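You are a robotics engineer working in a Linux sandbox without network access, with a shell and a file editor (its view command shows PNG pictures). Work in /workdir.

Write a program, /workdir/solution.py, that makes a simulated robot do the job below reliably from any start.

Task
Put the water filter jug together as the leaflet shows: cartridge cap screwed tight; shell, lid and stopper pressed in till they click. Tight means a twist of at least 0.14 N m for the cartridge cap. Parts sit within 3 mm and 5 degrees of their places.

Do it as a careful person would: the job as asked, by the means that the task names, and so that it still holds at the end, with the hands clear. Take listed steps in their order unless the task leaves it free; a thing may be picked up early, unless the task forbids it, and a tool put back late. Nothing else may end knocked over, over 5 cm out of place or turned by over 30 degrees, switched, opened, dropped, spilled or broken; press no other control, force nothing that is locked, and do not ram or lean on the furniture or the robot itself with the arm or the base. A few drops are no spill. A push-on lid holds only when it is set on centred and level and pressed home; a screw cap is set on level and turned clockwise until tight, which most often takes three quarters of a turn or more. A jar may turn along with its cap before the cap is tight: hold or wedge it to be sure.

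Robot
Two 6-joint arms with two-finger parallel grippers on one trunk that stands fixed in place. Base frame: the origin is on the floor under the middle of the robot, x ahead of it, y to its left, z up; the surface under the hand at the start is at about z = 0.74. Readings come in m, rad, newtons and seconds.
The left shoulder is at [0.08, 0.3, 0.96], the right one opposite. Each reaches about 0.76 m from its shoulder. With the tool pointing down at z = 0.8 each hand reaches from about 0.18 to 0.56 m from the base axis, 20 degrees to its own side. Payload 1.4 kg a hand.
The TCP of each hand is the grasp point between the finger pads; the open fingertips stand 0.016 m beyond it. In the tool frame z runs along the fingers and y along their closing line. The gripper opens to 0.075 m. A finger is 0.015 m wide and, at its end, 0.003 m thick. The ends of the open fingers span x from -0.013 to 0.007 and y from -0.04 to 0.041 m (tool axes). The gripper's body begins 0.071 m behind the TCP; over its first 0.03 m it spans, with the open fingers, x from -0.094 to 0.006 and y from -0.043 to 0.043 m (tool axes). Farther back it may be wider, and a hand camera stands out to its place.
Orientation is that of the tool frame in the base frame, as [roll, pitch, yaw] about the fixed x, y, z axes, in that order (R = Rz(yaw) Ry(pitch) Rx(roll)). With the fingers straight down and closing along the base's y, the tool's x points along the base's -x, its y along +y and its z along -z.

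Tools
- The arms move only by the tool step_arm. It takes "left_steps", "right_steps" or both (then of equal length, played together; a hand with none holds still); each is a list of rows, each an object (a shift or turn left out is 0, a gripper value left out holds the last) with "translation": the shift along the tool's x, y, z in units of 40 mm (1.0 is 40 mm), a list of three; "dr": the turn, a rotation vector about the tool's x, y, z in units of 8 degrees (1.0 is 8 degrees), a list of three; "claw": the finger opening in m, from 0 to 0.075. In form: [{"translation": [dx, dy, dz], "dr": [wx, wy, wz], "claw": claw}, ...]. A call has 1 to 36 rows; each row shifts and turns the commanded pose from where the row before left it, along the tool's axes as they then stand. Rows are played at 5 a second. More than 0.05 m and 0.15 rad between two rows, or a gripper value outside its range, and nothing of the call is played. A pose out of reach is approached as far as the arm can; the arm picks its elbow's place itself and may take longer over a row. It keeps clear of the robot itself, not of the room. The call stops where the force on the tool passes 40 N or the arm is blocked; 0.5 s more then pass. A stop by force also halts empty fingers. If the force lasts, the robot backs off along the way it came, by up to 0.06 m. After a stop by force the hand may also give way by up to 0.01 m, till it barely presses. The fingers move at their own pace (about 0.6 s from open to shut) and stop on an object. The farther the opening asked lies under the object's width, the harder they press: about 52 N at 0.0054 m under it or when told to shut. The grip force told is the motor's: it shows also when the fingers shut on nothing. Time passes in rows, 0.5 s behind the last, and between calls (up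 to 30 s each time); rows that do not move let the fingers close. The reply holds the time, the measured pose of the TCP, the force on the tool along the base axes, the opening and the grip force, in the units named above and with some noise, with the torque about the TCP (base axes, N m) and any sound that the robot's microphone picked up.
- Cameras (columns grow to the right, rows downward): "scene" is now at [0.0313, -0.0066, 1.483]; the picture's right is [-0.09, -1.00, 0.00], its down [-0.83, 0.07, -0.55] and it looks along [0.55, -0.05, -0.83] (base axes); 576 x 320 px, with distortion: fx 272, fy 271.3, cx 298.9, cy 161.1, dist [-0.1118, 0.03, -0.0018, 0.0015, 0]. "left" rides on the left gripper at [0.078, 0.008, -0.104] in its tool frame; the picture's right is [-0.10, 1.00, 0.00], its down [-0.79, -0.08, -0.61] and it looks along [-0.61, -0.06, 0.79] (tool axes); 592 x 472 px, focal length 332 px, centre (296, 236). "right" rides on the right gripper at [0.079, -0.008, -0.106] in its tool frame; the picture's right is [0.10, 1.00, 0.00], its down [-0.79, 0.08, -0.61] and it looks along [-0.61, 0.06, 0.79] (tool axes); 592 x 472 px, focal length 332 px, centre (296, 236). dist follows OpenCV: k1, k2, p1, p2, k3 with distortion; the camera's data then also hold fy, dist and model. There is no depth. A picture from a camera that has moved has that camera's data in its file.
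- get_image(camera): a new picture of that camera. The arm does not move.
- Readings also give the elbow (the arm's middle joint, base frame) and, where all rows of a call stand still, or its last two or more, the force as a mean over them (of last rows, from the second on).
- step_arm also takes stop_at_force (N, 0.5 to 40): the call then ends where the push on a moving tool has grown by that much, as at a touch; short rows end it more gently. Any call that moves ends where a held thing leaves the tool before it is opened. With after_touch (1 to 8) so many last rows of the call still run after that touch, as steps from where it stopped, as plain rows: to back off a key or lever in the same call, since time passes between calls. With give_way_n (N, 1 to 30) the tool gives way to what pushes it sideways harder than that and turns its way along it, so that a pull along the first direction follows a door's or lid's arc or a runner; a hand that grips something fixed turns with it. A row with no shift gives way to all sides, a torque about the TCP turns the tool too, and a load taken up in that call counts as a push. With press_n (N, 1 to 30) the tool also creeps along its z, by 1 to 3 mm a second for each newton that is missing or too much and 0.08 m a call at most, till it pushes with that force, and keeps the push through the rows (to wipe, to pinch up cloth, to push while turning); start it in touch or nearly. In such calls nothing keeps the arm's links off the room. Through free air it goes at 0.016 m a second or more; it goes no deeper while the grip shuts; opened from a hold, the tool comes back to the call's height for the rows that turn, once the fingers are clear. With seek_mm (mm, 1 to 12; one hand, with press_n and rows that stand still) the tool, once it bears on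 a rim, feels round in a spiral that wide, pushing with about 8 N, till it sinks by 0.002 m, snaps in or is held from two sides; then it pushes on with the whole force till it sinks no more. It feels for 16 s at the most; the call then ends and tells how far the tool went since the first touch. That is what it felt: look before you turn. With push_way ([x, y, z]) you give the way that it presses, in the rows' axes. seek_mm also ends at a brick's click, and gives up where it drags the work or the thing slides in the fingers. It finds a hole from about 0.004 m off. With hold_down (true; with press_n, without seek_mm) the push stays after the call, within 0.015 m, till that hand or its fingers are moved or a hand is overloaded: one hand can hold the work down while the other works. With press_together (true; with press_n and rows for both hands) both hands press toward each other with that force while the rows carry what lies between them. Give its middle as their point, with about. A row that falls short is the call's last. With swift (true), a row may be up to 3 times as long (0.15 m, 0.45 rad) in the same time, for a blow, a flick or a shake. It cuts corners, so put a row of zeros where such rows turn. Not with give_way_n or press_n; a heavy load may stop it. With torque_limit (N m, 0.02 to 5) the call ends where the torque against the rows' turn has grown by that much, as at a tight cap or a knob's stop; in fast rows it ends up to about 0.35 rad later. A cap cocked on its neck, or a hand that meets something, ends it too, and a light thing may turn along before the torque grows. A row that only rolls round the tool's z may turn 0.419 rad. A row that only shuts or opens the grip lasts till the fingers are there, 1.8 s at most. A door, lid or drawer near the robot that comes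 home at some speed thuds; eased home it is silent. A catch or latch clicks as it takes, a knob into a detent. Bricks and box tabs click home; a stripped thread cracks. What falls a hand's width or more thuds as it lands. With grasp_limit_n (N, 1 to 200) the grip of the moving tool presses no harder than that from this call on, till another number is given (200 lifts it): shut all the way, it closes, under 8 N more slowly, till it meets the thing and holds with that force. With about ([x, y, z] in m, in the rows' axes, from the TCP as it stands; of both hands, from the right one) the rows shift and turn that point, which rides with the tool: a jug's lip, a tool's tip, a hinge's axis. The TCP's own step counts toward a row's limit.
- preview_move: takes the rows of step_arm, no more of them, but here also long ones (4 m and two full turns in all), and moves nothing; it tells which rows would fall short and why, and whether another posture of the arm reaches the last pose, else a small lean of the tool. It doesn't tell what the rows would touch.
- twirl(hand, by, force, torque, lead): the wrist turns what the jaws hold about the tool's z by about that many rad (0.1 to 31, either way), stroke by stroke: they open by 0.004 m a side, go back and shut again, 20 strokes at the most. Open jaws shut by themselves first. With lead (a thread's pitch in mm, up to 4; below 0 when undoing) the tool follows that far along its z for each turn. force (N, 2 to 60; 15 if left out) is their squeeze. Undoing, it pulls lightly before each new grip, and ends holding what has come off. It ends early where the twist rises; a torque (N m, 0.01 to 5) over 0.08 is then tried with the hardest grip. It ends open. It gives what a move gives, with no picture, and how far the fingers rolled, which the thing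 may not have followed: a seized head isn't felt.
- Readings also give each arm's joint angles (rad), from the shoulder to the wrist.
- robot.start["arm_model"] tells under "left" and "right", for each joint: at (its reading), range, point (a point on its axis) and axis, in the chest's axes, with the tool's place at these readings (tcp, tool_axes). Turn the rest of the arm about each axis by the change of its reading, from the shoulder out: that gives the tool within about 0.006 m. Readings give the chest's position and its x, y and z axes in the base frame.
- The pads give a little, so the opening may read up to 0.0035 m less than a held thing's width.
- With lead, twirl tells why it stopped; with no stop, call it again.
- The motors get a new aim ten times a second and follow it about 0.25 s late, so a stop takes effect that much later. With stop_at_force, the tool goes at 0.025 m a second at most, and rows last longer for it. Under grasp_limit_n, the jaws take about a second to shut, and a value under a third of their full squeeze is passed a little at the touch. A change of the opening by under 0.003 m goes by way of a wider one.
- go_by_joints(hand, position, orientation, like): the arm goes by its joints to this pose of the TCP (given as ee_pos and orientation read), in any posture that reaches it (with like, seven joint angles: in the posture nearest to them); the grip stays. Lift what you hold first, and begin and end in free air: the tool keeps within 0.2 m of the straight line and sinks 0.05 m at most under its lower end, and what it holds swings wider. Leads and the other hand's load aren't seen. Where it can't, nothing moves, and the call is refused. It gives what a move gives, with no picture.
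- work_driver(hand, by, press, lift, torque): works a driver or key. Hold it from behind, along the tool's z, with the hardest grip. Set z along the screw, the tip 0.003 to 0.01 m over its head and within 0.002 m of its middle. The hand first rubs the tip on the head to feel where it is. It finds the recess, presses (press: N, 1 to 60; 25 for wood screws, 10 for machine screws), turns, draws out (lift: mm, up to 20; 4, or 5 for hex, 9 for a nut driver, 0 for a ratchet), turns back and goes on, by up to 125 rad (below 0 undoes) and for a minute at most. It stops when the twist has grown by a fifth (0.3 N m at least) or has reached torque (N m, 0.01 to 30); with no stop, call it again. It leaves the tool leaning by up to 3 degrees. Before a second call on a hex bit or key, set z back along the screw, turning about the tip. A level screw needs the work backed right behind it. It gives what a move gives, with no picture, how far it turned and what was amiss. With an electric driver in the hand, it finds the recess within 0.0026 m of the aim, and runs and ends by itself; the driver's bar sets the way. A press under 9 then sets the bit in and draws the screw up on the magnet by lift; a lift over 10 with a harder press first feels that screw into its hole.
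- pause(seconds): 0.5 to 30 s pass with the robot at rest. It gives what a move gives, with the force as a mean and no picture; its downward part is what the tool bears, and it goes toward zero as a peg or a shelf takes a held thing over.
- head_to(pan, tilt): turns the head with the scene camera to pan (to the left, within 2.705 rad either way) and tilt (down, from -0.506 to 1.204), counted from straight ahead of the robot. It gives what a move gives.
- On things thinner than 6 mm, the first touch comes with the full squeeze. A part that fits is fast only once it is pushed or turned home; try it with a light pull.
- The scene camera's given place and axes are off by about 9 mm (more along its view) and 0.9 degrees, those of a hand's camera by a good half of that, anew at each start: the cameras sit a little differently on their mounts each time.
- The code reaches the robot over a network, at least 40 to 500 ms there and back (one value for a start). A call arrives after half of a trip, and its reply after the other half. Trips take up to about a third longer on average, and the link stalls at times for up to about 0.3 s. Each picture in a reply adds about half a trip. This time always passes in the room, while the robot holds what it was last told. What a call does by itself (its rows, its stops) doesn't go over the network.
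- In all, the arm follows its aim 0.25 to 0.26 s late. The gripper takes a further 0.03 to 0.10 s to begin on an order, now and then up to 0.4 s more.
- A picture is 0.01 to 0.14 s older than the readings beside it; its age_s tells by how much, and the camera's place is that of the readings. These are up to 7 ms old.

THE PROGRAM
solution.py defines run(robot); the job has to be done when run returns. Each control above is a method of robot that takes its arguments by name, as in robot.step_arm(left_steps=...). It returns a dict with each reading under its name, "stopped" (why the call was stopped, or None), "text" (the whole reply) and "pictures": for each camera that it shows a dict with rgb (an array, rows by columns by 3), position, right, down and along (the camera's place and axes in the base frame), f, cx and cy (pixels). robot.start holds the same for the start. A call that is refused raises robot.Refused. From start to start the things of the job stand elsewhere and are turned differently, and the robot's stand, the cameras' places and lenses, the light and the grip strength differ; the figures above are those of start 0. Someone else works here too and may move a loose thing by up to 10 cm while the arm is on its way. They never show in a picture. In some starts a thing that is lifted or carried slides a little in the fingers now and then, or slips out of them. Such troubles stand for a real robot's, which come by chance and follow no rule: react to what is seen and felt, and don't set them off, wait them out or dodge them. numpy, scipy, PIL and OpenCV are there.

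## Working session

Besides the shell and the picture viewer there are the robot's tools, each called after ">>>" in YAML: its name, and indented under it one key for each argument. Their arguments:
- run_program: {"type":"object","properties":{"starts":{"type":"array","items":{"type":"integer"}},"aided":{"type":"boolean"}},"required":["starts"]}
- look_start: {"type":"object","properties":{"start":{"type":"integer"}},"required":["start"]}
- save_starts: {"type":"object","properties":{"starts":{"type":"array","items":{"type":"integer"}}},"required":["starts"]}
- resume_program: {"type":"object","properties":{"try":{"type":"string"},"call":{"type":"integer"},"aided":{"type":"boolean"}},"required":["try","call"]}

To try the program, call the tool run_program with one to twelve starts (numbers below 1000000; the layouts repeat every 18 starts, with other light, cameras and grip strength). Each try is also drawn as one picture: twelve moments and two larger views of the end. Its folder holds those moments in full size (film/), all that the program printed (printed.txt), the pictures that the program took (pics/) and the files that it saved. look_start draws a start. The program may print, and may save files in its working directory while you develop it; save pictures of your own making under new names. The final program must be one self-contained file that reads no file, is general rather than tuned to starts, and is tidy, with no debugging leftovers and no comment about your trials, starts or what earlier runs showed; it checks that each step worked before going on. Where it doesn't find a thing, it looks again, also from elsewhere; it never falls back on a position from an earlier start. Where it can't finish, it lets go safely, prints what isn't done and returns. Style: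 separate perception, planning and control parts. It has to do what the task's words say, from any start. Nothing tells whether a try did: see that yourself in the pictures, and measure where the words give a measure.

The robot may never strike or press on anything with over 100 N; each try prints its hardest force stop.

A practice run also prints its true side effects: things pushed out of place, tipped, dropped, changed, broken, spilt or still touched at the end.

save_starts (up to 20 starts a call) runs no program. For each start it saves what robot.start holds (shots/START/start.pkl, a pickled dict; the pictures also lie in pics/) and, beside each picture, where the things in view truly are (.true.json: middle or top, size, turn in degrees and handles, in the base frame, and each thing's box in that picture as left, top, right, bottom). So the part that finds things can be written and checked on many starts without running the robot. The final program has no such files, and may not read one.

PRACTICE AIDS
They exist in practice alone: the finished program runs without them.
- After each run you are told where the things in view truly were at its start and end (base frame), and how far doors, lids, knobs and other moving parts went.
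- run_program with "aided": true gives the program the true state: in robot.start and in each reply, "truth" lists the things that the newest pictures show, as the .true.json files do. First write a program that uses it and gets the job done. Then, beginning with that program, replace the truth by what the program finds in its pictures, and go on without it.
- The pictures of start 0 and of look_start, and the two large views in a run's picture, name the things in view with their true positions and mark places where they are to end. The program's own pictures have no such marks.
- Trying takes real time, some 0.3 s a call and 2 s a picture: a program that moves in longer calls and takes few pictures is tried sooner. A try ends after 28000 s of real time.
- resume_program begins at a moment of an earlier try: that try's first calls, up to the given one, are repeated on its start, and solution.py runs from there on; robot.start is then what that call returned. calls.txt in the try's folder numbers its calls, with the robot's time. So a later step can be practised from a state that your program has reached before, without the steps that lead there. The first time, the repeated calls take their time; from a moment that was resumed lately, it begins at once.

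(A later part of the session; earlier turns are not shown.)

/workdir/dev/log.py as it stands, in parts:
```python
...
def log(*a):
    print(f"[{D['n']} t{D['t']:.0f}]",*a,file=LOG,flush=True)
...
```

```bash
cd /workdir; ls runs/007_start3; grep -v "travel\|look_at" runs/007_start3/log.txt | cut -c1-190 | head -150
```

```text
calls.txt
film
film.png
fits.pkl
fits0.jpg
fits1.jpg
fits2.jpg
log.txt
moves.txt
pics
printed.txt
solution.py
[0 t0] prepare
[12 t14] find_jug
[14 t19]     find_jug 0.53 jug c[396.7 -18.5 846.8] ax[-1.6  1.1] tilt2.0 moved [ 4.7 -8.5  5.8]
[14 t19] fetch tank
[14 t19] examine tank
[16 t22]     examine 0.79 tank c[426.8 142.5 792.8] ax[-1.5 -0.2] tilt1.5 moved [2.5 4.4 0.8]
[16 t22] take left tank c[ 11.  -56.5  35.8] ax[-24.2  -0. ] tilt155.0 
[18 t26]     take 0.79 tank c[426.6 144.8 792.8] ax[-1.6 -0.7] tilt1.7 moved [-0.1  2.3  0.8]
[20 t27]     take 0.77 tank c[425.7 143.5 792.6] ax[-1.6 -0.7] tilt1.7 moved [-0.9 -1.3 -0.2]
[27 t35]     check_held 0.67 tank c[418.3 147.4 821. ] ax[-1.3 -2.9] tilt3.2 moved [-0.2  1.9 -0.6]
[27 t35] insert left
[29 t40]     check_held 0.64 tank c[393.1 -12.7 978.3] ax[ 0.5 -0.8] tilt1.0 moved [ 0.1  0.2 -0.2]
[29 t40]     take_fix 0.39 jug c[396.  -15.5 843.3] ax[-0.4  0.7] tilt0.8 moved [1.7 1.4 2.3]
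[29 t40]   FIX [394.9 -13.4 877.8] [0.7 0.4] held foot [-2.3  2.6 64.5] tilt 1.8 | in hand [ 27.3 -53.   68.8] lean 25.0 side -2.5
[29 t40]   TRUTH jug [392.  -10.5] -90.0 | tank [-1.   2.5 64. ] y-100 t3
[29 t40] centre_over left  0.0600  0.0020
[34 t44]     check_held 0.64 tank c[395.6 -13.6 974.6] ax[-0.7  0.3] tilt0.8 moved [ 0.   0.  -0.2]
[34 t44]     take_fix 0.43 jug c[398.1 -15.7 844.5] ax[-1.6  1. ] tilt1.9 moved [ 2.1 -0.3  1.2]
[34 t44]   FIX [393.5 -12.7 879.2] [1.  1.6] held foot [ 0.1 -0.2 59.7] tilt 1.2 | in hand [ 27.4 -52.9  68.9] lean 25.0 side -2.7
[34 t44]   TRUTH jug [392.  -10.5] -90.0 | tank [ 1.   0.5 59. ] y-101 t1
[34 t44] centre_over left  0.0530  0.0006
[42 t52]     check_held 0.64 tank c[394.3 -12.4 968.3] ax[-1.7  0.8] tilt1.9 moved [ 0.1  0.1 -0.1]
[42 t52]     take_fix 0.40 jug c[399.  -18.3 841.8] ax[-2.   0.5] tilt2.1 moved [ 1.1 -2.7 -2.7]
[42 t52]   FIX [393.4 -16.8 877. ] [0.5 2. ] held foot [-0.4  4.  56.5] tilt 0.3 | in hand [ 27.4 -52.7  69. ] lean 24.9 side -2.8
[42 t52]   TRUTH jug [392.  -10.5] -90.0 | tank [-1.   2.5 52. ] y-101 t0
[50 t59]     check_held 0.64 tank c[394.4 -17.2 964.2] ax[-1.8  0.2] tilt1.8 moved [ 0.   0.  -0.1]
[50 t59]     take_fix 0.41 jug c[398.3 -18.4 841.9] ax[-2.   0.3] tilt2.0 moved [-0.6 -0.1  0.1]
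[50 t59]   FIX [392.9 -17.5 877.3] [0.3 2. ] held foot [ 0.1  0.3 51.8] tilt 0.2 | in hand [ 27.4 -52.6  69.1] lean 24.9 side -2.8
[50 t59]   TRUTH jug [392.  -10.5] -90.0 | tank [ 0.  -1.5 49. ] y-101 t0
[75 t78]     check_held 0.65 tank c[395.8 -17.7 916.8] ax[-2.4  1.3] tilt2.7 moved [-0.3 -0.1  0.5]
[75 t78]     take_fix 0.70 jug c[397.6 -17.7 842.4] ax[-1.8  0.6] tilt1.9 moved [0.9 0.5 0.6]
[75 t78]   FIX [394.2 -16.5 877.6] [0.6 1.8] held foot [ 0.4 -1.4  4. ] tilt 0.8 | in hand [ 27.4 -53.3  68.6] lean 25.1 side -2.3
[75 t78]   TRUTH jug [392.  -10.5] -90.0 | tank [ 0.  -2.5  1. ] y-101 t1
[75 t78] let_go left 0.0110
[78 t82]     take_fix 0.83 tank c[396.8 -17.6 915.5] ax[-1.6  0.4] tilt1.7 moved [ 2.6 -0.7  3.5]
[78 t82]   FIX [393.9 -16.8 879.7] [0.4 1.6] 
[78 t82]   TRUTH jug [392.  -10.5] -90.0 | tank [ 0.  -2.5  0. ] y-101 t0
[78 t82] fetch cartridge shell
[78 t82] examine cartridge shell
[81 t92]     examine 0.73 cartridge shell c[ 540.3 -238.4  775.9] ax[0.9 1. ] tilt1.4 moved [-3.9  5.5 -1.1]
[81 t92] take right cartridge shell c[10.7  0.  35.3] ax[-24.2  -0. ] tilt155.0 
[83 t94]     take 0.68 cartridge shell c[ 542.2 -236.5  774.6] ax[0.1 0.5] tilt0.5 moved [ 1.9  1.9 -2.9]
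[85 t96]     take 0.60 cartridge shell c[ 542.6 -236.1  773.8] ax[0.1 0.4] tilt0.5 moved [ 0.4  0.4 -0.7]
[95 t107]     check_held 0.51 cartridge shell c[ 539.4 -235.6  805.8] ax[3.  1.3] tilt3.3 moved [ 0.7 -0.  -0.2]
[95 t107] insert right
[97 t112]     check_held 0.58 cartridge shell c[ 393.3  -18.8 1006.4] ax[ 0.3 -0.4] tilt0.5 moved [-0.3 -0.1  0.2]
[97 t112]     take_fix 0.78 tank c[392.8 -18.1 909.3] ax[1.1 1. ] tilt1.5 moved [-1.5 -1.3 -2.7]
[97 t112]   FIX [395.2 -15.8 873.6] [ 1.  -1.1] held foot [-0.8 -1.4 95.1] tilt 1.6 | in hand [27.7 -0.3 68.7] lean 27.5 side 0.3
[97 t112]   TRUTH jug [392.  -10.5] -90.0 | tank [ 0.  -2.5  0. ] y-101 t0 | cartridge shell [-2.  -5.5 96.5] y63 t2
[98 t114] centre_over right  0.0125  0.0020
[102 t119]     check_held 0.57 cartridge shell c[394.5 -16.2 923.3] ax[1.7 1.2] tilt2.1 moved [-0.1 -0.  -0. ]
[102 t119]     take_fix 0.77 tank c[395.1 -17.2 909.7] ax[1.1 1.1] tilt1.6 moved [ 0.7 -0.5  0.3]
[102 t119]   FIX [396.  -16.2 873.9] [ 1.1 -1.1] held foot [-1.3  0.8 11.9] tilt 0.6 | in hand [27.9 -0.1 68.6] lean 27.7 side 0.1
[102 t119]   TRUTH jug [392.  -10.5] -90.0 | tank [ 0.  -2.5  0. ] y-101 t0 | cartridge shell [-1.  -2.5 13.5] y64 t0
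[102 t119] centre_over right  0.0055  0.0006
[110 t127]     check_held 0.60 cartridge shell c[395.7 -16.4 917.1] ax[1.3 1.4] tilt1.9 moved [ 0.  -0.  -0.1]
[110 t127]     take_fix 0.75 tank c[394.8 -16.7 909.7] ax[1.  1.1] tilt1.5 moved [-0.3  0.4  0. ]
[110 t127]   FIX [395.6 -15.8 873.9] [ 1.1 -1. ] held foot [ 0.6 -0.2  5.6] tilt 0.4 | in hand [28.  -0.1 68.7] lean 27.8 side 0.1
[110 t127]   TRUTH jug [392.  -10.5] -90.0 | tank [ 0.  -2.5  0. ] y-101 t0 | cartridge shell [ 1.  -2.5  7.5] y63 t0
[116 t132]     check_held 0.61 cartridge shell c[394.7 -16.3 918.5] ax[0.3 0.6] tilt0.7 moved [-0.5 -0.3  1.4]
[116 t132]     take_fix 0.75 tank c[394.5 -16.2 909.7] ax[1.  1.1] tilt1.5 moved [-0.4  0.5 -0. ]
[116 t132]   FIX [395.3 -15.4 873.9] [ 1.1 -1. ] held foot [ 0.4 -0.1  7.2] tilt 0.8 | in hand [27.2 -0.1 67.6] lean 26.5 side 0.1
[116 t132]   TRUTH jug [392.  -10.5] -90.0 | tank [ 0.  -2.5  0. ] y-101 t0 | cartridge shell [ 0.  -2.5  7.5] y63 t0
[131 t143]     check_held 0.62 cartridge shell c[397.6 -13.8 885. ] ax[0.8 1.1] tilt1.4 moved [ 3.5  2.7 -1.6]
[131 t143]     take_fix 0.58 tank c[395.1 -15.9 909.2] ax[1.2 1.2] tilt1.7 moved [ 0.1 -0.3 -0.5]
[131 t143]   FIX [395.4 -15.6 873.4] [ 1.2 -1.2] held foot [  3.4   2.5 -25.7] tilt 0.4 | in hand [24.5 -0.2 70.6] lean 27.5 side 0.2
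[131 t143]   TRUTH jug [392.  -10.5] -90.0 | tank [ 0.  -2.5  0. ] y-101 t0 | cartridge shell [ -1.   -2.5 -24.5] y64 t1
[131 t143] let_go right 0.0586
[134 t148]     take_fix 0.72 tank c[392.8 -18.9 909.6] ax[1.2 1.2] tilt1.7 moved [-1.5 -2.  -2.4]
[134 t148]   FIX [395.6 -16.3 873.7] [ 1.2 -1.2] 
[134 t148]   TRUTH jug [392.  -10.5] -90.0 | tank [ 0.  -2.5  0. ] y-101 t0 | cartridge shell [  0.   -2.5 -32.5] y56 t0
[134 t148] press cartridge shell
[136 t149]     take_fix 0.65 tank c[393.6 -18.6 910.5] ax[1.1 1.2] tilt1.6 moved [-0.6 -1.7 -1.5]
[136 t149]   FIX [395.2 -16.8 874.5] [ 1.2 -1.1] 
[136 t149]   TRUTH jug [392.  -10.5] -90.0 | tank [ 0.  -2.5  0. ] y-101 t0 | cartridge shell [  0.   -2.5 -32.5] y56 t0
[141 t154]     take_fix 0.61 tank c[394.8 -17.5 910.5] ax[1.  1.3] tilt1.6 moved [0.3 0.1 0. ]
[141 t154]   FIX [395.4 -16.7 874.6] [ 1.3 -1. ] 
[141 t154]   TRUTH jug [392.  -10.5] -90.0 | tank [ 0.  -2.5  0. ] y-101 t0 | cartridge shell [  0.   -2.5 -32.5] y56 t0
[150 t162] TEXT heard: snap
[168 t178]     take_fix 0.68 tank c[393.5 -17.9 910.3] ax[1.  1.3] tilt1.6 moved [-0.5  0.7 -0.3]
[168 t178]   FIX [395.  -16.1 874.3] [ 1.3 -1. ] 
[168 t178]   TRUTH jug [392.  -10.5] -90.0 | tank [ 0.  -2.5  0. ] y-101 t0 | cartridge shell [  0.   -2.5 -33.5] y56 t0
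[168 t178] fetch carbon block
[168 t178] examine carbon block
[170 t182]     examine 0.88 carbon block c[ 398.5 -173.8  783.3] ax[1.9 0. ] tilt1.9 moved [-4.8  2.  -3.7]
[170 t182] take right carbon block c[11.9  0.  27.8] ax[-32.9  -0. ] tilt145.0 
[172 t184]     take 0.80 carbon block c[ 398.  -171.1  781.7] ax[ 2.4 -1.1] tilt2.6 moved [-0.5  2.7 -4.7]
[174 t186]     take 0.69 carbon block c[ 398.4 -169.3  781.6] ax[ 2.3 -1.1] tilt2.6 moved [ 0.4  1.8 -0.1]
[181 t194]     check_held 0.78 carbon block c[ 393.7 -168.5  816.8] ax[4.5 2.4] tilt5.1 moved [0.3 1.3 1.4]
[181 t194] insert right
[183 t199]     check_held 0.81 carbon block c[390.2 -19.7 995. ] ax[0.6 0.7] tilt0.9 moved [-0.2 -0.   0. ]
[183 t199]     take_fix 0.71 tank c[394.4 -17.2 908.2] ax[1.3 0.5] tilt1.4 moved [ 0.1 -0.3 -3.8]
[183 t199]   FIX [397.  -16.2 872.5] [ 0.5 -1.3] held foot [-5.8 -3.8 91.7] tilt 0.7 | in hand [29.3  0.3 51.4] lean 38.5 side -0.3
[183 t199]   TRUTH jug [392.  -10.5] -90.0 | tank [ 0.  -2.5  0. ] y-101 t0 | cartridge shell [  0.   -2.5 -33.5] y56 t0 | carbon block [-7.  -7.5 92.2] y-22 t2
[185 t201] centre_over right  0.0495  0.0020
[189 t206]     check_held 0.67 carbon block c[394.5 -17.8 952. ] ax[1.8 0.8] tilt2.0 moved [-0.8 -0.8  0.2]
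[189 t206]     take_fix 0.75 tank c[394.3 -16.2 908.3] ax[1.5 0.7] tilt1.7 moved [-1.1  0.6 -0.1]
[189 t206]   FIX [396.1 -15.3 872.5] [ 0.7 -1.5] held foot [-0.7 -2.3 48.9] tilt 0.3 | in hand [30.1  0.3 50.5] lean 38.6 side -0.3
[189 t206]   TRUTH jug [392.  -10.5] -90.0 | tank [ 0.  -2.5  0. ] y-101 t0 | cartridge shell [  0.   -2.5 -33.5] y56 t0 | carbon block [-1.  -4.5 49.2] y-22 t1
[193 t209]     check_held 0.66 carbon block c[395.  -16.  951.9] ax[1.8 0.8] tilt1.9 moved [-0. -0.  0.]
[193 t209]     take_fix 0.76 tank c[393.4 -15.5 908.6] ax[1.5 0.7] tilt1.7 moved [-0.8  0.6  0.3]
[193 t209]   FIX [395.3 -14.6 872.8] [ 0.7 -1.5] held foot [ 0.5 -0.8 48.4] tilt 0.3 | in hand [30.1  0.3 50.5] lean 38.7 side -0.3
[193 t209]   TRUTH jug [392.  -10.5] -90.0 | tank [ 0.  -2.5  0. ] y-101 t0 | cartridge shell [  0.   -2.5 -33.5] y56 t0 | carbon block [ 1.  -3.5 48.2] y-22 t1
[193 t209] centre_over right  0.0425  0.0006
[199 t214]     check_held 0.62 carbon block c[394.5 -14.8 946.6] ax[1.7 0.6] tilt1.8 moved [-0.1 -0.1  0. ]
[199 t214]     take_fix 0.76 tank c[393.7 -15.1 908.7] ax[1.5 0.7] tilt1.6 moved [0.2 0.3 0.1]
[199 t214]   FIX [395.4 -14.3 872.9] [ 0.7 -1.5] held foot [-0.3 -0.1 42.9] tilt 0.1 | in hand [30.2  0.3 50.4] lean 38.6 side -0.4
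[199 t214]   TRUTH jug [392.  -10.5] -90.0 | tank [ 0.  -2.5  0. ] y-101 t0 | cartridge shell [  0.   -2.5 -33.5] y56 t0 | carbon block [ 0.  -2.5 43.2] y-22 t1
[219 t230]     check_held 0.36 carbon block c[399.8  -9.9 900.9] ax[ 0.5 -0.4] tilt0.7 moved [ 5.1  4.7 -1.8]
[219 t230]     take_fix 0.56 tank c[395.6 -15.  908.4] ax[1.4 0.6] tilt1.5 moved [ 0.8 -0.4 -0.3]
[219 t230]   FIX [396.1 -14.7 872.6] [ 0.6 -1.4] held foot [ 5.1  5.6 -2.4] tilt 1.3 | in hand [25.1  0.4 56.5] lean 37.2 side -0.3
[219 t230]   TRUTH jug [392.  -10.5] -90.0 | tank [ 0.  -2.5  0. ] y-101 t0 | cartridge shell [  0.   -2.5 -33.5] y56 t0 | carbon block [ 0.  -2.5 -0.8] y-22 t1
[219 t230] let_go right 0.0500
[222 t234]     take_fix 0.70 tank c[393.5 -16.1 908.5] ax[1.6 0.6] tilt1.7 moved [-0.8  0.7 -3.5]
[222 t234]   FIX [396.5 -15.  872.6] [ 0.6 -1.6] 
[222 t234]   TRUTH jug [392.  -10.5] -90.0 | tank [ 0.  -1.5  0. ] y-101 t0 | cartridge shell [  0.   -1.5 -33.5] y56 t0 | carbon block [  1.   -1.5 -29.8] y-22 t0
[222 t234] fetch screen
[222 t234] examine screen
[224 t238]     examine 0.62 screen c[ 375.4 -362.7  759.9] ax[  1.2 -20.6] tilt21.1 moved [-4.9  6.2  2.9]
[224 t238] take right screen c[ 0.9  0.  14.3] ax[-24.2  -0. ] tilt155.0 
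[226 t242]     take 0.62 screen c[ 376.5 -362.3  757.8] ax[  1.6 -21.7] tilt22.4 moved [ 1.2  0.4 -2.2]
[228 t244]     take 0.63 screen c[ 377.3 -363.1  757.3] ax[  1.5 -22. ] tilt22.6 moved [ 0.7 -0.7 -0.4]
[234 t250]     check_held 0.59 screen c[ 375.4 -361.6  791. ] ax[  2.7 -22.2] tilt22.9 moved [-0.1  0.8 -0.5]
[234 t250] insert right
[236 t257]     check_held 0.75 screen c[392.1 -17.5 978.1] ax[0.7 0.2] tilt0.7 moved [-0. -0.  0.]
[236 t257]     take_fix 0.69 tank c[394.3 -16.7 909.7] ax[1.  1.2] tilt1.6 moved [ 0.   0.2 -2.3]
[236 t257]   FIX [395.8 -15.1 873.9] [ 1.2 -1. ] held foot [-3.4 -2.2 94.2] tilt 1.0 | in hand [ 5.9 -0.2 23.5] lean 25.5 side 0.9
[236 t257]   TRUTH jug [392.  -10.5] -90.0 | tank [ 0.  -1.5  0. ] y-101 t0 | cartridge shell [  0.   -1.5 -33.5] y56 t0 | carbon block [  1.   -1.5 -29.8] y-22 t0 | screen [-2.  -2.5 93.2] 
[237 t258] centre_over right  0.0495  0.0020
[242 t263]     check_held 0.84 screen c[395.8 -15.4 933.1] ax[1.  0.7] tilt1.3 moved [-0.3 -0.2  0.3]
[242 t263]     take_fix 0.71 tank c[395.1 -15.4 910. ] ax[1.  1.2] tilt1.6 moved [-0.   0.4  0.2]
[242 t263]   FIX [395.8 -14.7 874.1] [ 1.2 -1. ] held foot [ 0.1 -0.4 49.2] tilt 0.5 | in hand [ 6.1 -0.1 23.1] lean 25.1 side 0.7
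[242 t263]   TRUTH jug [392.  -10.5] -90.0 | tank [ 0.  -1.5  0. ] y-101 t0 | cartridge shell [  0.   -1.5 -33.5] y56 t0 | carbon block [  1.   -1.5 -29.8] y-22 t0 | screen [ 2.  -0.5 47.3] 
[242 t263] centre_over right  0.0425  0.0006
[250 t271]     check_held 0.83 screen c[396.6 -14.3 926.8] ax[0.1 0.1] tilt0.2 moved [ 0.1  0.  -0.1]
[250 t271]     take_fix 0.71 tank c[394.3 -14.7 909.7] ax[1.  1.2] tilt1.6 moved [-1.   0.6 -0.4]
[250 t271]   FIX [394.8 -14.1 873.7] [ 1.2 -1. ] held foot [ 2.2  0.3 43.3] tilt 1.5 | in hand [ 6.  -0.1 23.2] lean 25.0 side 0.6
[250 t271]   TRUTH jug [392.  -10.5] -90.0 | tank [ 0.  -1.5  0. ] y-101 t0 | cartridge shell [  0.   -1.5 -33.5] y56 t0 | carbon block [  1.   -1.5 -29.8] y-22 t0 | screen [ 4.  -0.5 41.3] 
[258 t279]     check_held 0.83 screen c[395.8 -13.3 926.6] ax[-0.4 -0.1] tilt0.4 moved [ 0.1  0.1 -0.1]
[258 t279]     take_fix 0.71 tank c[393.9 -14.2 909.8] ax[1.1 1.1] tilt1.6 moved [-0.4  0.5  0.2]
[258 t279]   FIX [394.5 -13.5 873.9] [ 1.1 -1.1] held foot [ 2.   0.7 42.8] tilt 2.0 | in hand [ 5.9 -0.1 23.3] lean 24.9 side 0.5
[258 t279]   TRUTH jug [392.   -9.5] -90.0 | tank [ 0.  -2.5  0. ] y-101 t0 | cartridge shell [  0.   -2.5 -33.5] y56 t0 | carbon block [  1.   -2.5 -29.8] y-22 t0 | screen [ 3.  -0.5 41.3] 
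[266 t286]     check_held 0.82 screen c[395.2 -12.9 926.3] ax[-0.2  0.2] tilt0.3 moved [-0. -0.  0.]
[266 t286]     take_fix 0.71 tank c[393.8 -14.  909.5] ax[1.1 1.1] tilt1.6 moved [-0.1  0.2 -0.3]
[266 t286]   FIX [394.4 -13.4 873.6] [ 1.1 -1.1] held foot [ 1.4  0.7 43.3] tilt 1.5 | in hand [ 5.9 -0.1 23.3] lean 24.9 side 0.4
[266 t286]   TRUTH jug [392.   -9.5] -90.0 | tank [ 0.  -2.5  0. ] y-101 t0 | cartridge shell [  0.   -2.5 -33.5] y56 t0 | carbon block [  1.   -2.5 -29.8] y-22 t0 | screen [ 3.  -0.5 41.3] 
[274 t294]     check_held 0.82 screen c[395.4 -12.3 926.7] ax[0.1 0.2] tilt0.3 moved [-0. -0.  0.]
[274 t294]     take_fix 0.71 tank c[393.8 -13.9 909.8] ax[1.1 1.1] tilt1.5 moved [-0.1  0.1  0.2]
[274 t294]   FIX [394.3 -13.3 873.8] [ 1.1 -1.1] held foot [ 1.5  1.1 43.2] tilt 1.3 | in hand [ 6.  -0.1 23.3] lean 24.9 side 0.3
[274 t294]   TRUTH jug [392.   -9.5] -90.0 | tank [ 0.  -2.5  0. ] y-101 t0 | cartridge shell [  0.   -2.5 -33.5] y56 t0 | carbon block [  1.   -2.5 -29.8] y-22 t0 | screen [ 3.   0.5 41.3] 
```

View /workdir/runs/007_start3/fits0.jpg

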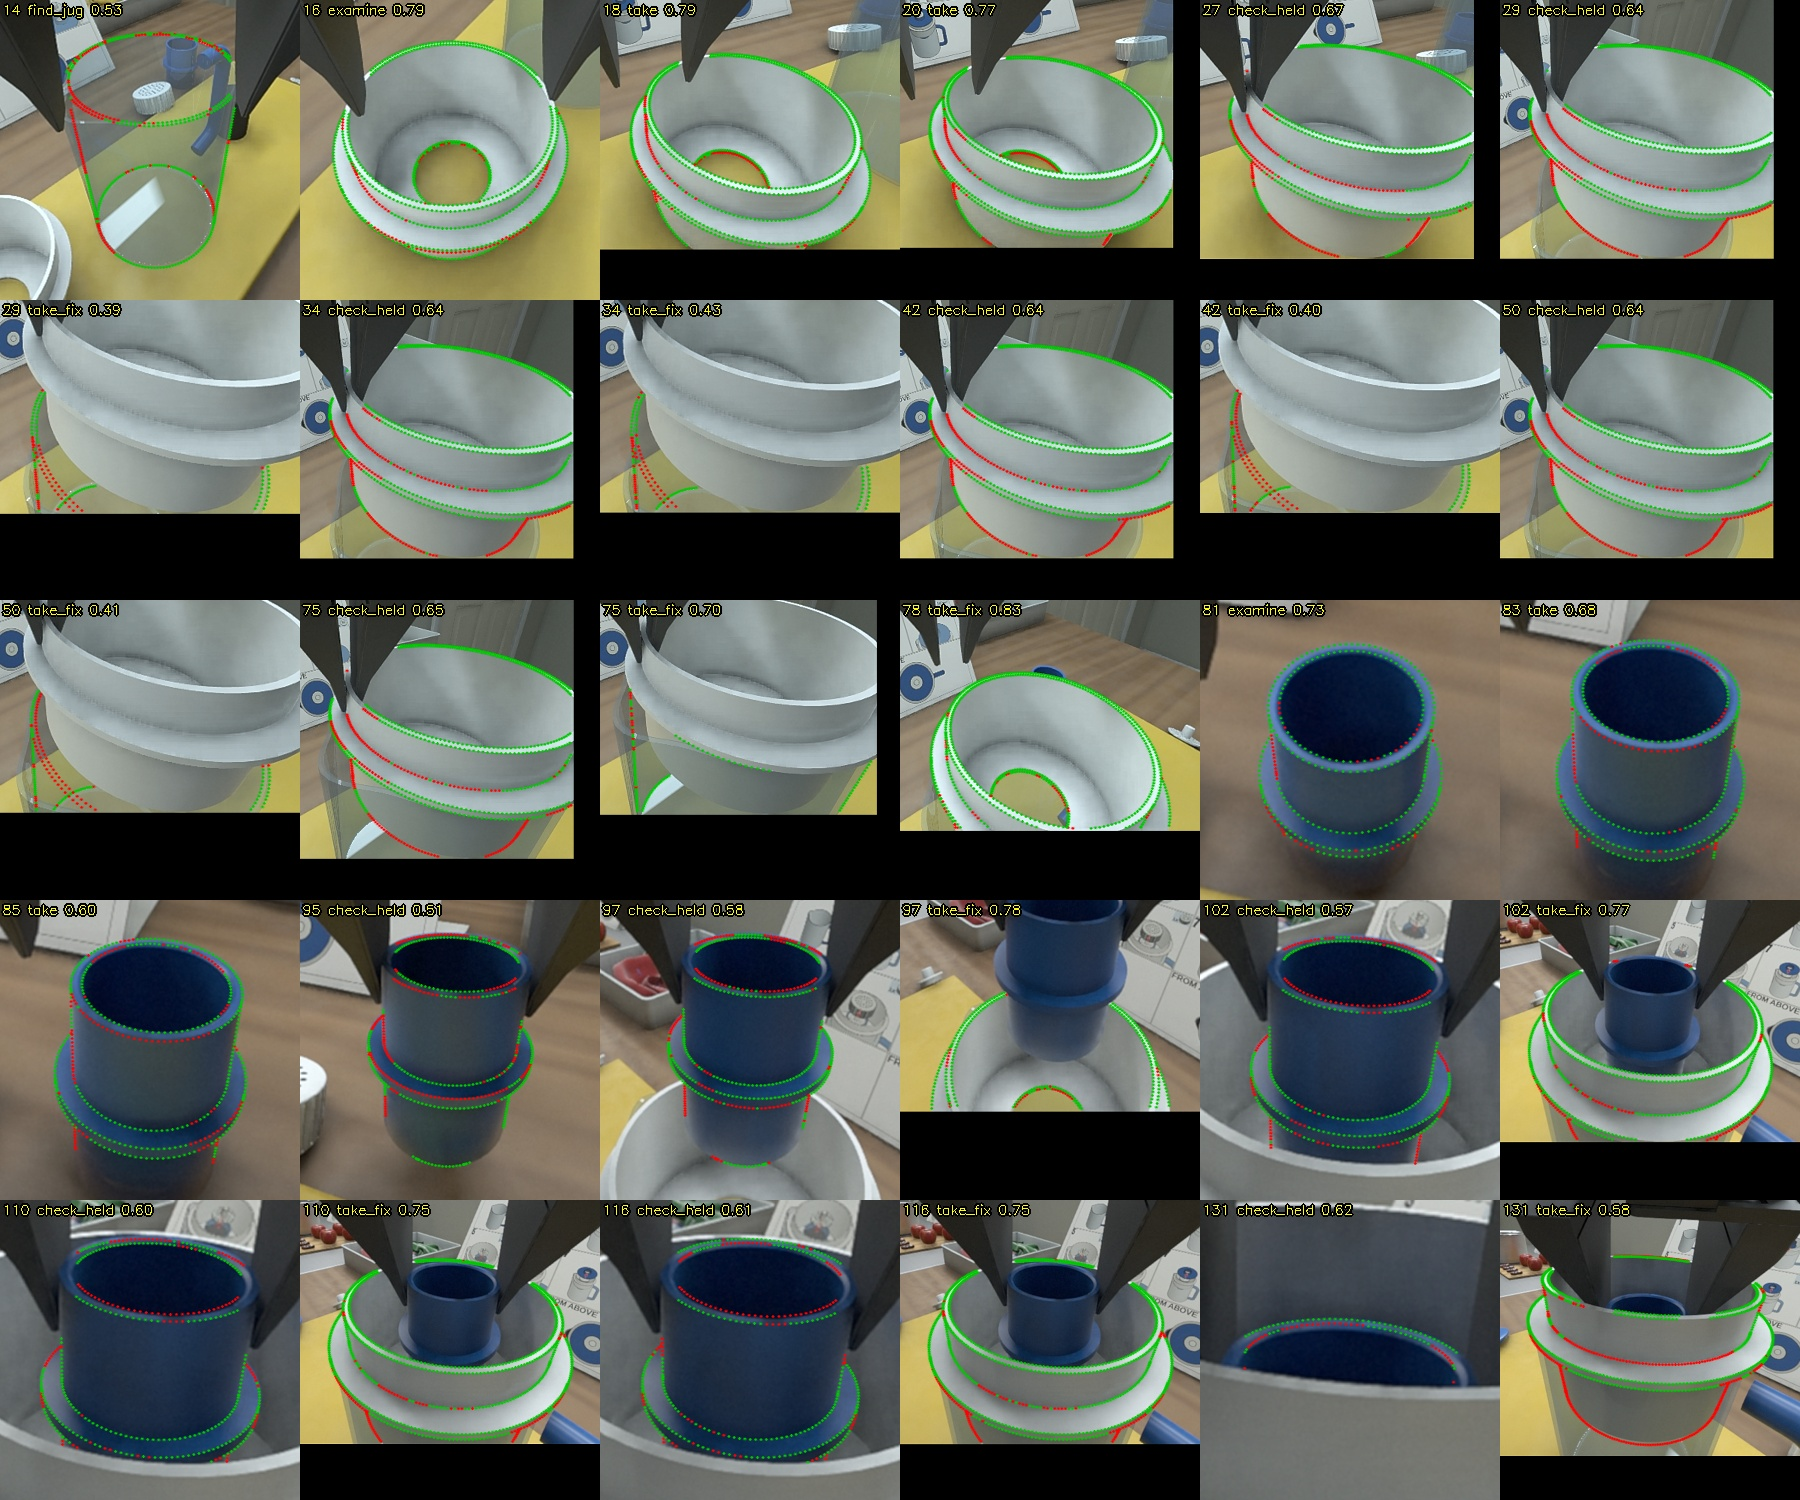

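```bash
cd /workdir && cat > lg <<'EOF'
#!/bin/bash
# lg RUN FROM TO [pattern]: log lines between two call numbers
awk -v a=$2 -v b=$3 '{n=substr($1,2)+0} n>=a&&n<=b' runs/$1/log.txt | grep -E "${4:-.}" | sed -E 's/ +/ /g; s/\[ /[/g; s/\. /  /g; s/ +/ /g; s/(TRUTH jug[^|]*\|[^|]*)\|.*(\|[^|]*)$/\1\2/; s/cartridge //g' | cut -c1-${W:-170}
EOF
cat > mv_ <<'EOF'
#!/bin/bash
awk -v a=$2 -v b=$3 '$1>=a&&$1<=b' runs/$1/moves.txt | sed -E 's/ +/ /g; s/\[ /[/g; s/\. /  /g; s/ +/ /g; s/ q \[[^]]*\]//' | cut -c1-${W:-200}
EOF
chmod +x lg mv_; ./lg 007_start3 280 330 "FIX|TRUTH|TEXT|STOP|screw|let_go"; ./mv_ 007_start3 145 156; ./mv_ 007_start3 243 257;  ./mv_ 007_start3 316 330; ./lg 007_start0 0 400 "TEXT|STOP"; ./lg 007_start13 10 40 "find_jug|take_fix|TRUTH"; ./lg 007_start10 10 40 "find_jug|take_fix|TRUTH"; tail -3 runs/007_start3/printed.txt | cut -c1-300
```

```text
[282 t302] FIX [394.3 -13.6 873.9] [1.1 -1 ] held foot [0.6 0.8 42.9] tilt 1.5 | in hand [6 -0 23.2] lean 25.0 side 0.2
[282 t302] TRUTH jug [392 -9.5] -90.0 | tank [0 -2.5 0 ] y-101 t0 | screen [2 -0.5 41.3] y51 t1
[287 t306] FIX [394.9 -13.7 873.3] [1.1 -1.1] held foot [0.3 1.2 42.4] tilt 3.2 | in hand [5.9 -0 23.3] lean 24.7 side 0.0
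[287 t306] TRUTH jug [392 -9.5] -90.0 | tank [0 -2.5 0 ] y-101 t0 | screen [2 -0.5 40.3] y51 t3
[287 t306] let_go right 0.0194
[290 t310] FIX [395.5 -14.7 874.2] [1.2 -1 ] 
[290 t310] TRUTH jug [392 -9.5] -90.0 | tank [0 -2.5 0 ] y-101 t0 | screen [0 -2.5 32.3] y52 t0
[305 t330] FIX [393.8 -13.7 874.3] [1.2 -1.4] held foot [3 -3.8 90.9] tilt 1.0 | in hand [7 -0.1 27.5] lean 24.9 side -0.3
[305 t330] TRUTH jug [392 -9.5] -90.0 | tank [0 -2.5 0 ] y-101 t0 | cap [3 -7.5 92 ] y132 t1
[310 t336] FIX [394.4 -14.3 873.9] [1.3 -1.3] held foot [-1.4 -0.9 49.7] tilt 0.4 | in hand [7.9 -0.6 26.3] lean 25.4 side -0.0
[310 t336] TRUTH jug [392 -9.5] -90.0 | tank [0 -2.5 0 ] y-101 t0 | cap [-1 -2.5 50 ] y133 t0
[318 t344] FIX [394.2 -13.9 873.8] [1.3 -1.4] held foot [0.6 0.3 42.2] tilt 0.0 | in hand [7.9 -0.6 26.2] lean 25.4 side 0.0
[318 t344] TRUTH jug [392 -9.5] -90.0 | tank [0 -2.5 0 ] y-101 t0 | cap [0 -1.5 42 ] y133 t0
[322 t347] FIX [394 -13.8 874 ] [1.3 -1.3] held foot [0.3 0.1 42.1] tilt 0.2 | in hand [7.9 -0.6 26.2] lean 25.5 side 0.1
[322 t347] TRUTH jug [392 -9.5] -90.0 | tank [0 -2.5 0 ] y-101 t0 | cap [0 -1.5 42 ] y133 t0
[327 t350] FIX [393.9 -13.8 873.8] [1.2 -1.4] held foot [0.9 2.3 40.1] tilt 0.9 | in hand [6.7 -0.2 27.8] lean 24.9 side -0.0
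[327 t350] TRUTH jug [392 -9.5] -90.0 | tank [0 -2.5 0 ] y-101 t0 | cap [0 -1.5 41 ] y133 t1
[327 t350] screw right 
[328 t352] TROUBLE in screw : the robot refused a move: row 1 steps farther than a row can; nothing moved
145 t158.4 r 2 p [394.1 -17.4 940.8] lag [0.9 -0.6 -1.8] [-0.2 0.2 0.1] F [0.4 0.6 0.2] T [3 5 3] w42.9 dq [-3 6 -3 1 2 4]
146 t159.4 r 2 p [394.3 -17.6 940.7] lag [1.1 -0.3 -1.3] [-0.2 0.2 0.1] F [0 0.2 0.5] T [-1 1 -3] w42.9 dq [-2 7 -7 4 2 4]
147 t160.2 r 1 p [395 -17.2 939.4] lag [0.6 -0.6 -2.5] [-0.3 0.4 0.1] F [-0.1 0.7 0.7] T [-1 5 -2] w42.9 dq [-2 10 -6 5 1 4]
148 t160.9 r 1 p [394.9 -17.3 935.9] lag [0.4 -0.5 -1.5] [-0.2 0.3 0.1] F [-2.8 -2.2 -0.4] T [3 1 3] w42.9 dq [-2 7 -5 5 1 3]
149 t161.7 r 1 p [395.9 -16.6 935 ] lag [-0.8 -1.3 -3.1] [-0.4 0.4 0.2] F [0.2 0.3 1.2] T [0 3 2] w42.9 dq [-1 6 3 3 0 4]
150 t162.5 r 1 p [395.4 -16.8 933.1] lag [-1.1 -1.5 -3.7] [-0.5 0.6 0.1] F [1.3 1.1 1.8] T [-3 3 3] w42.9 dq [-1 7 2 4 0 3]
151 t163.2 r 1 p [395.4 -16.8 932.9] lag [-1.6 -1.9 -6 ] [-0.8 0.9 0.2] F [0.2 0.7 2.9] T [-2 -2 3] w42.9 dq [-1 12 3 6 0 4]
152 t164.0 r 1 p [395.4 -16.8 932.6] lag [-2.2 -2.3 -8.2] [-1 1.1 0.1] F [1.1 -0.5 4.8] T [-2 1 1] w42.9 dq [-1 16 5 6 0 2]
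153 t164.8 r 1 p [395.2 -16.6 932.1] lag [-2.6 -3 -10.2] [-1 1.1 0.1] F [1.2 1.4 5.8] T [-1 1 -1] w42.9 dq [-1 14 16 -3 0 3]
154 t165.5 r 1 p [394.6 -16.3 932 ] lag [-4.3 -4.4 -10 ] [-1.3 1.6 -0.1] F [-2.7 -2.8 2 ] T [1 1 0] w42.9 dq [-1 14 14 8 0 0]
155 t166.3 r 1 p [395 -16.8 931.8] lag [-9.9 -8.2 -19.7] [-2.8 3.3 -0.1] F [3.9 3.6 8 ] T [-9 5 -3] w42.9 dq [0 30 24 22 0 -1]
156 t167.0 r 1 p [394.2 -16.4 931.2] lag [-14.4 -13 -28.5] [-4.1 5.1 -0.3] F [0.6 0.3 10.6] T [4 1 3] w42.9 dq [-2 46 32 36 2 -3]
243 t265.1 r 4 p [394.2 -16.3 944.1] lag [-1.9 -1 -4 ] [-0.7 0.5 0.1] F [0 0.1 0.5] T [1 4 4] w10.6 dq [3 6 3 5 -5 1]
244 t266.1 r 2 p [394.1 -16.8 940.8] lag [-3.1 -1.2 -3.5] [-0.7 0.4 0.2] F [0.4 0.2 0.7] T [0 3 2] w10.6 dq [4 1 10 2 -4 1]
245 t267.1 r 2 p [393.8 -16.5 940.7] lag [-4.1 -1.9 -3.9] [-0.8 0.6 0.2] F [2.2 1.3 2 ] T [-2 5 2] w10.6 dq [5 0 11 5 -4 0]
246 t268.0 r 2 p [393.7 -16.5 940.5] lag [-5.1 -2.5 -4.1] [-0.9 0.7 0.2] F [0.3 0.1 0.9] T [-1 1 -3] w10.6 dq [5 -2 14 7 -4 1]
247 t269.0 r 2 p [393.1 -16.4 940.7] lag [-5.5 -3.3 -4.6] [-1 0.9 0.1] F [2.2 1 2 ] T [0 0 1] w10.6 dq [4 -1 15 11 -4 -1]
248 t270.0 r 2 p [393.2 -16.5 940.6] lag [-6.4 -3.9 -5 ] [-1.1 1.1 0.1] F [1 2.1 2.7] T [-2 -4 2] w10.6 dq [4 -2 17 12 -4 -1]
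249 t270.9 r 2 p [393.1 -16.8 940.5] lag [-7.1 -4.4 -5.3] [-1.4 1.3 0.2] F [0.8 1.3 1 ] T [0 -5 1] w10.6 dq [5 0 13 20 -5 0]
251 t273.0 r 4 p [393.3 -16.2 942.1] lag [-2 -0.4 -2.3] [-0.5 0 -0 ] F [3.9 2.6 0.9] T [-9 3 0] w10.6 dq [5 -1 10 -3 -7 -2]
252 t274.0 r 2 p [393.1 -16.4 941.1] lag [-3.2 -0.7 -2.9] [-0.4 0.1 0 ] F [0.3 0.7 1.4] T [-1 -1 3] w10.6 dq [5 -6 19 -8 -6 -3]
253 t275.0 r 2 p [392.9 -16.2 940.9] lag [-4.3 -1.2 -3.6] [-0.5 0.3 0 ] F [1.5 0.8 2 ] T [1 -2 1] w10.6 dq [6 -6 21 -6 -6 -4]
254 t275.9 r 2 p [392.7 -16.1 940.8] lag [-5.3 -1.7 -4.3] [-0.6 0.6 -0 ] F [1.6 0.2 2.1] T [1 1 1] w10.6 dq [6 -6 22 -2 -4 -6]
255 t276.9 r 2 p [392.6 -16 940.6] lag [-6.3 -2.4 -4.9] [-0.9 1 0.1] F [1.1 0.5 2.7] T [1 0 5] w10.6 dq [6 -2 17 8 -2 -4]
256 t277.9 r 2 p [392.5 -16.1 940.2] lag [-7.4 -3 -5.1] [-1.1 1.2 0 ] F [2 0.5 2.9] T [2 -5 4] w10.6 dq [7 -2 17 13 -3 -5]
257 t278.8 r 2 p [392.3 -16 940.2] lag [-8.4 -3.7 -5.5] [-1.2 1.4 -0 ] F [1.3 0.3 3 ] T [2 -6 3] w10.6 dq [6 -3 19 16 -2 -7]
316 t342.5 r 2 p [391.7 -17.7 942.8] lag [1.3 0.8 -1.5] [-0 -0.2 -0.1] F [-0.8 -0.7 -0.2] T [2 0 -1] w57.6 dq [1 4 0 -7 -4 -1]
317 t343.5 r 2 p [392.2 -16.8 943.1] lag [0.9 0 -1.3] [-0.1 -0.1 -0.2] F [-1.1 -1.5 0 ] T [0 0 3] w57.6 dq [0 3 1 -4 -4 -2]
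319 t344.9 r 1 p [391.8 -16.4 943.2] lag [-0.2 -0.7 0.2] [-0 -0 -0.2] F [-1 0.1 -0.8] T [-1 -1 1] w57.6 dq [0 -3 4 -1 -2 -2]
320 t345.9 r 2 p [391.9 -16.4 943.2] lag [-0.5 -1.1 0.4] [-0 -0 -0.2] F [-0.4 -0.7 -1.5] T [0 -2 -1] w57.6 dq [-1 -5 6 -2 -1 -2]
321 t346.8 r 2 p [391.7 -16.8 943.2] lag [-0.5 -1.2 0.5] [0.1 -0.1 -0.2] F [-1.3 0.2 -1.3] T [0 0 3] w57.6 dq [-1 -7 9 -5 -2 -2]
323 t348.2 r 1 p [392.3 -17.2 942.8] lag [-1.2 -0.9 -1.6] [-0.1 -0.1 -0.1] F [-0.6 -0.2 0 ] T [-3 6 -3] w57.6 dq [1 -7 16 -11 -3 -2]
324 t349.0 r 1 p [391.4 -16.5 942.1] lag [-0.9 -1.5 -3.4] [-0.1 -0 -0.2] F [2.7 1.6 3.2] T [-4 5 2] w57.6 dq [-1 -5 21 -15 -2 -3]
325 t349.7 r 1 p [391.5 -16.5 941.8] lag [-1 -1.8 -5.6] [-0.2 0.2 -0.2] F [0.8 1.1 3.4] T [-11 6 0] w57.6 dq [-2 -2 24 -19 -1 -2]
326 t350.5 r 1 p [391.4 -16.6 941.8] lag [-1 -2 -8.1] [-0.3 0.4 -0.1] F [2.1 0.4 3.8] T [-13 2 0] w57.6 dq [-2 3 27 -21 0 0]
328 t351.9 r 1 p [390.9 -17 941.1] lag [-11 -10.4 -20.7] [-3.4 3.7 -0.2] F [-3.2 -3.2 2.5] T [-3 -12 3] w57.6 dq [0 31 22 35 -6 -1]
[197 t300] TEXT heard: snap
[12 t15] find_jug
[14 t20] find_jug 0.54 jug c[395.6 -62.8 840.8] ax[-0.4 1.1] tilt1.1 moved [3.6 -2.8 -0.2]
[29 t48] take_fix 0.38 jug c[406.1 -76.7 840.4] ax[-0.3 0.9] tilt1.0 moved [11.1 -15.5 -0.6]
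[29 t48] TRUTH jug [392 -60.5] -90.0 | tank [9 11.5 57 ] y144 t5
[33 t53] take_fix 0.15 jug c[403.9 -73.6 847.3] ax[-0.1 1.1] tilt1.1 moved [-2.2 3 7.3]
[12 t17] find_jug
[14 t22] find_jug 0.40 jug c[393.8 34.4 850 ] ax[-2.5 -0.7] tilt2.6 moved [1.8 -5.6 9 ]
[28 t46] take_fix 0.33 jug c[403.7 20 837.5] ax[-0.6 -0.2] tilt0.6 moved [13.6 -13.4 -3.5]
[28 t46] TRUTH jug [392 39.5] -90.0 | tank [-3 1.5 61 ] y77 t4
[31 t50] take_fix 0.14 jug c[400 22.7 825.1] ax[-0.6 -0.1] tilt0.6 moved [-3.6 2.7 -12.3]
EXC Trouble('the robot refused a move: row 1 steps farther than a row can; nothing moved')
calls 328 sim 352 wall 813 cpu 25
```

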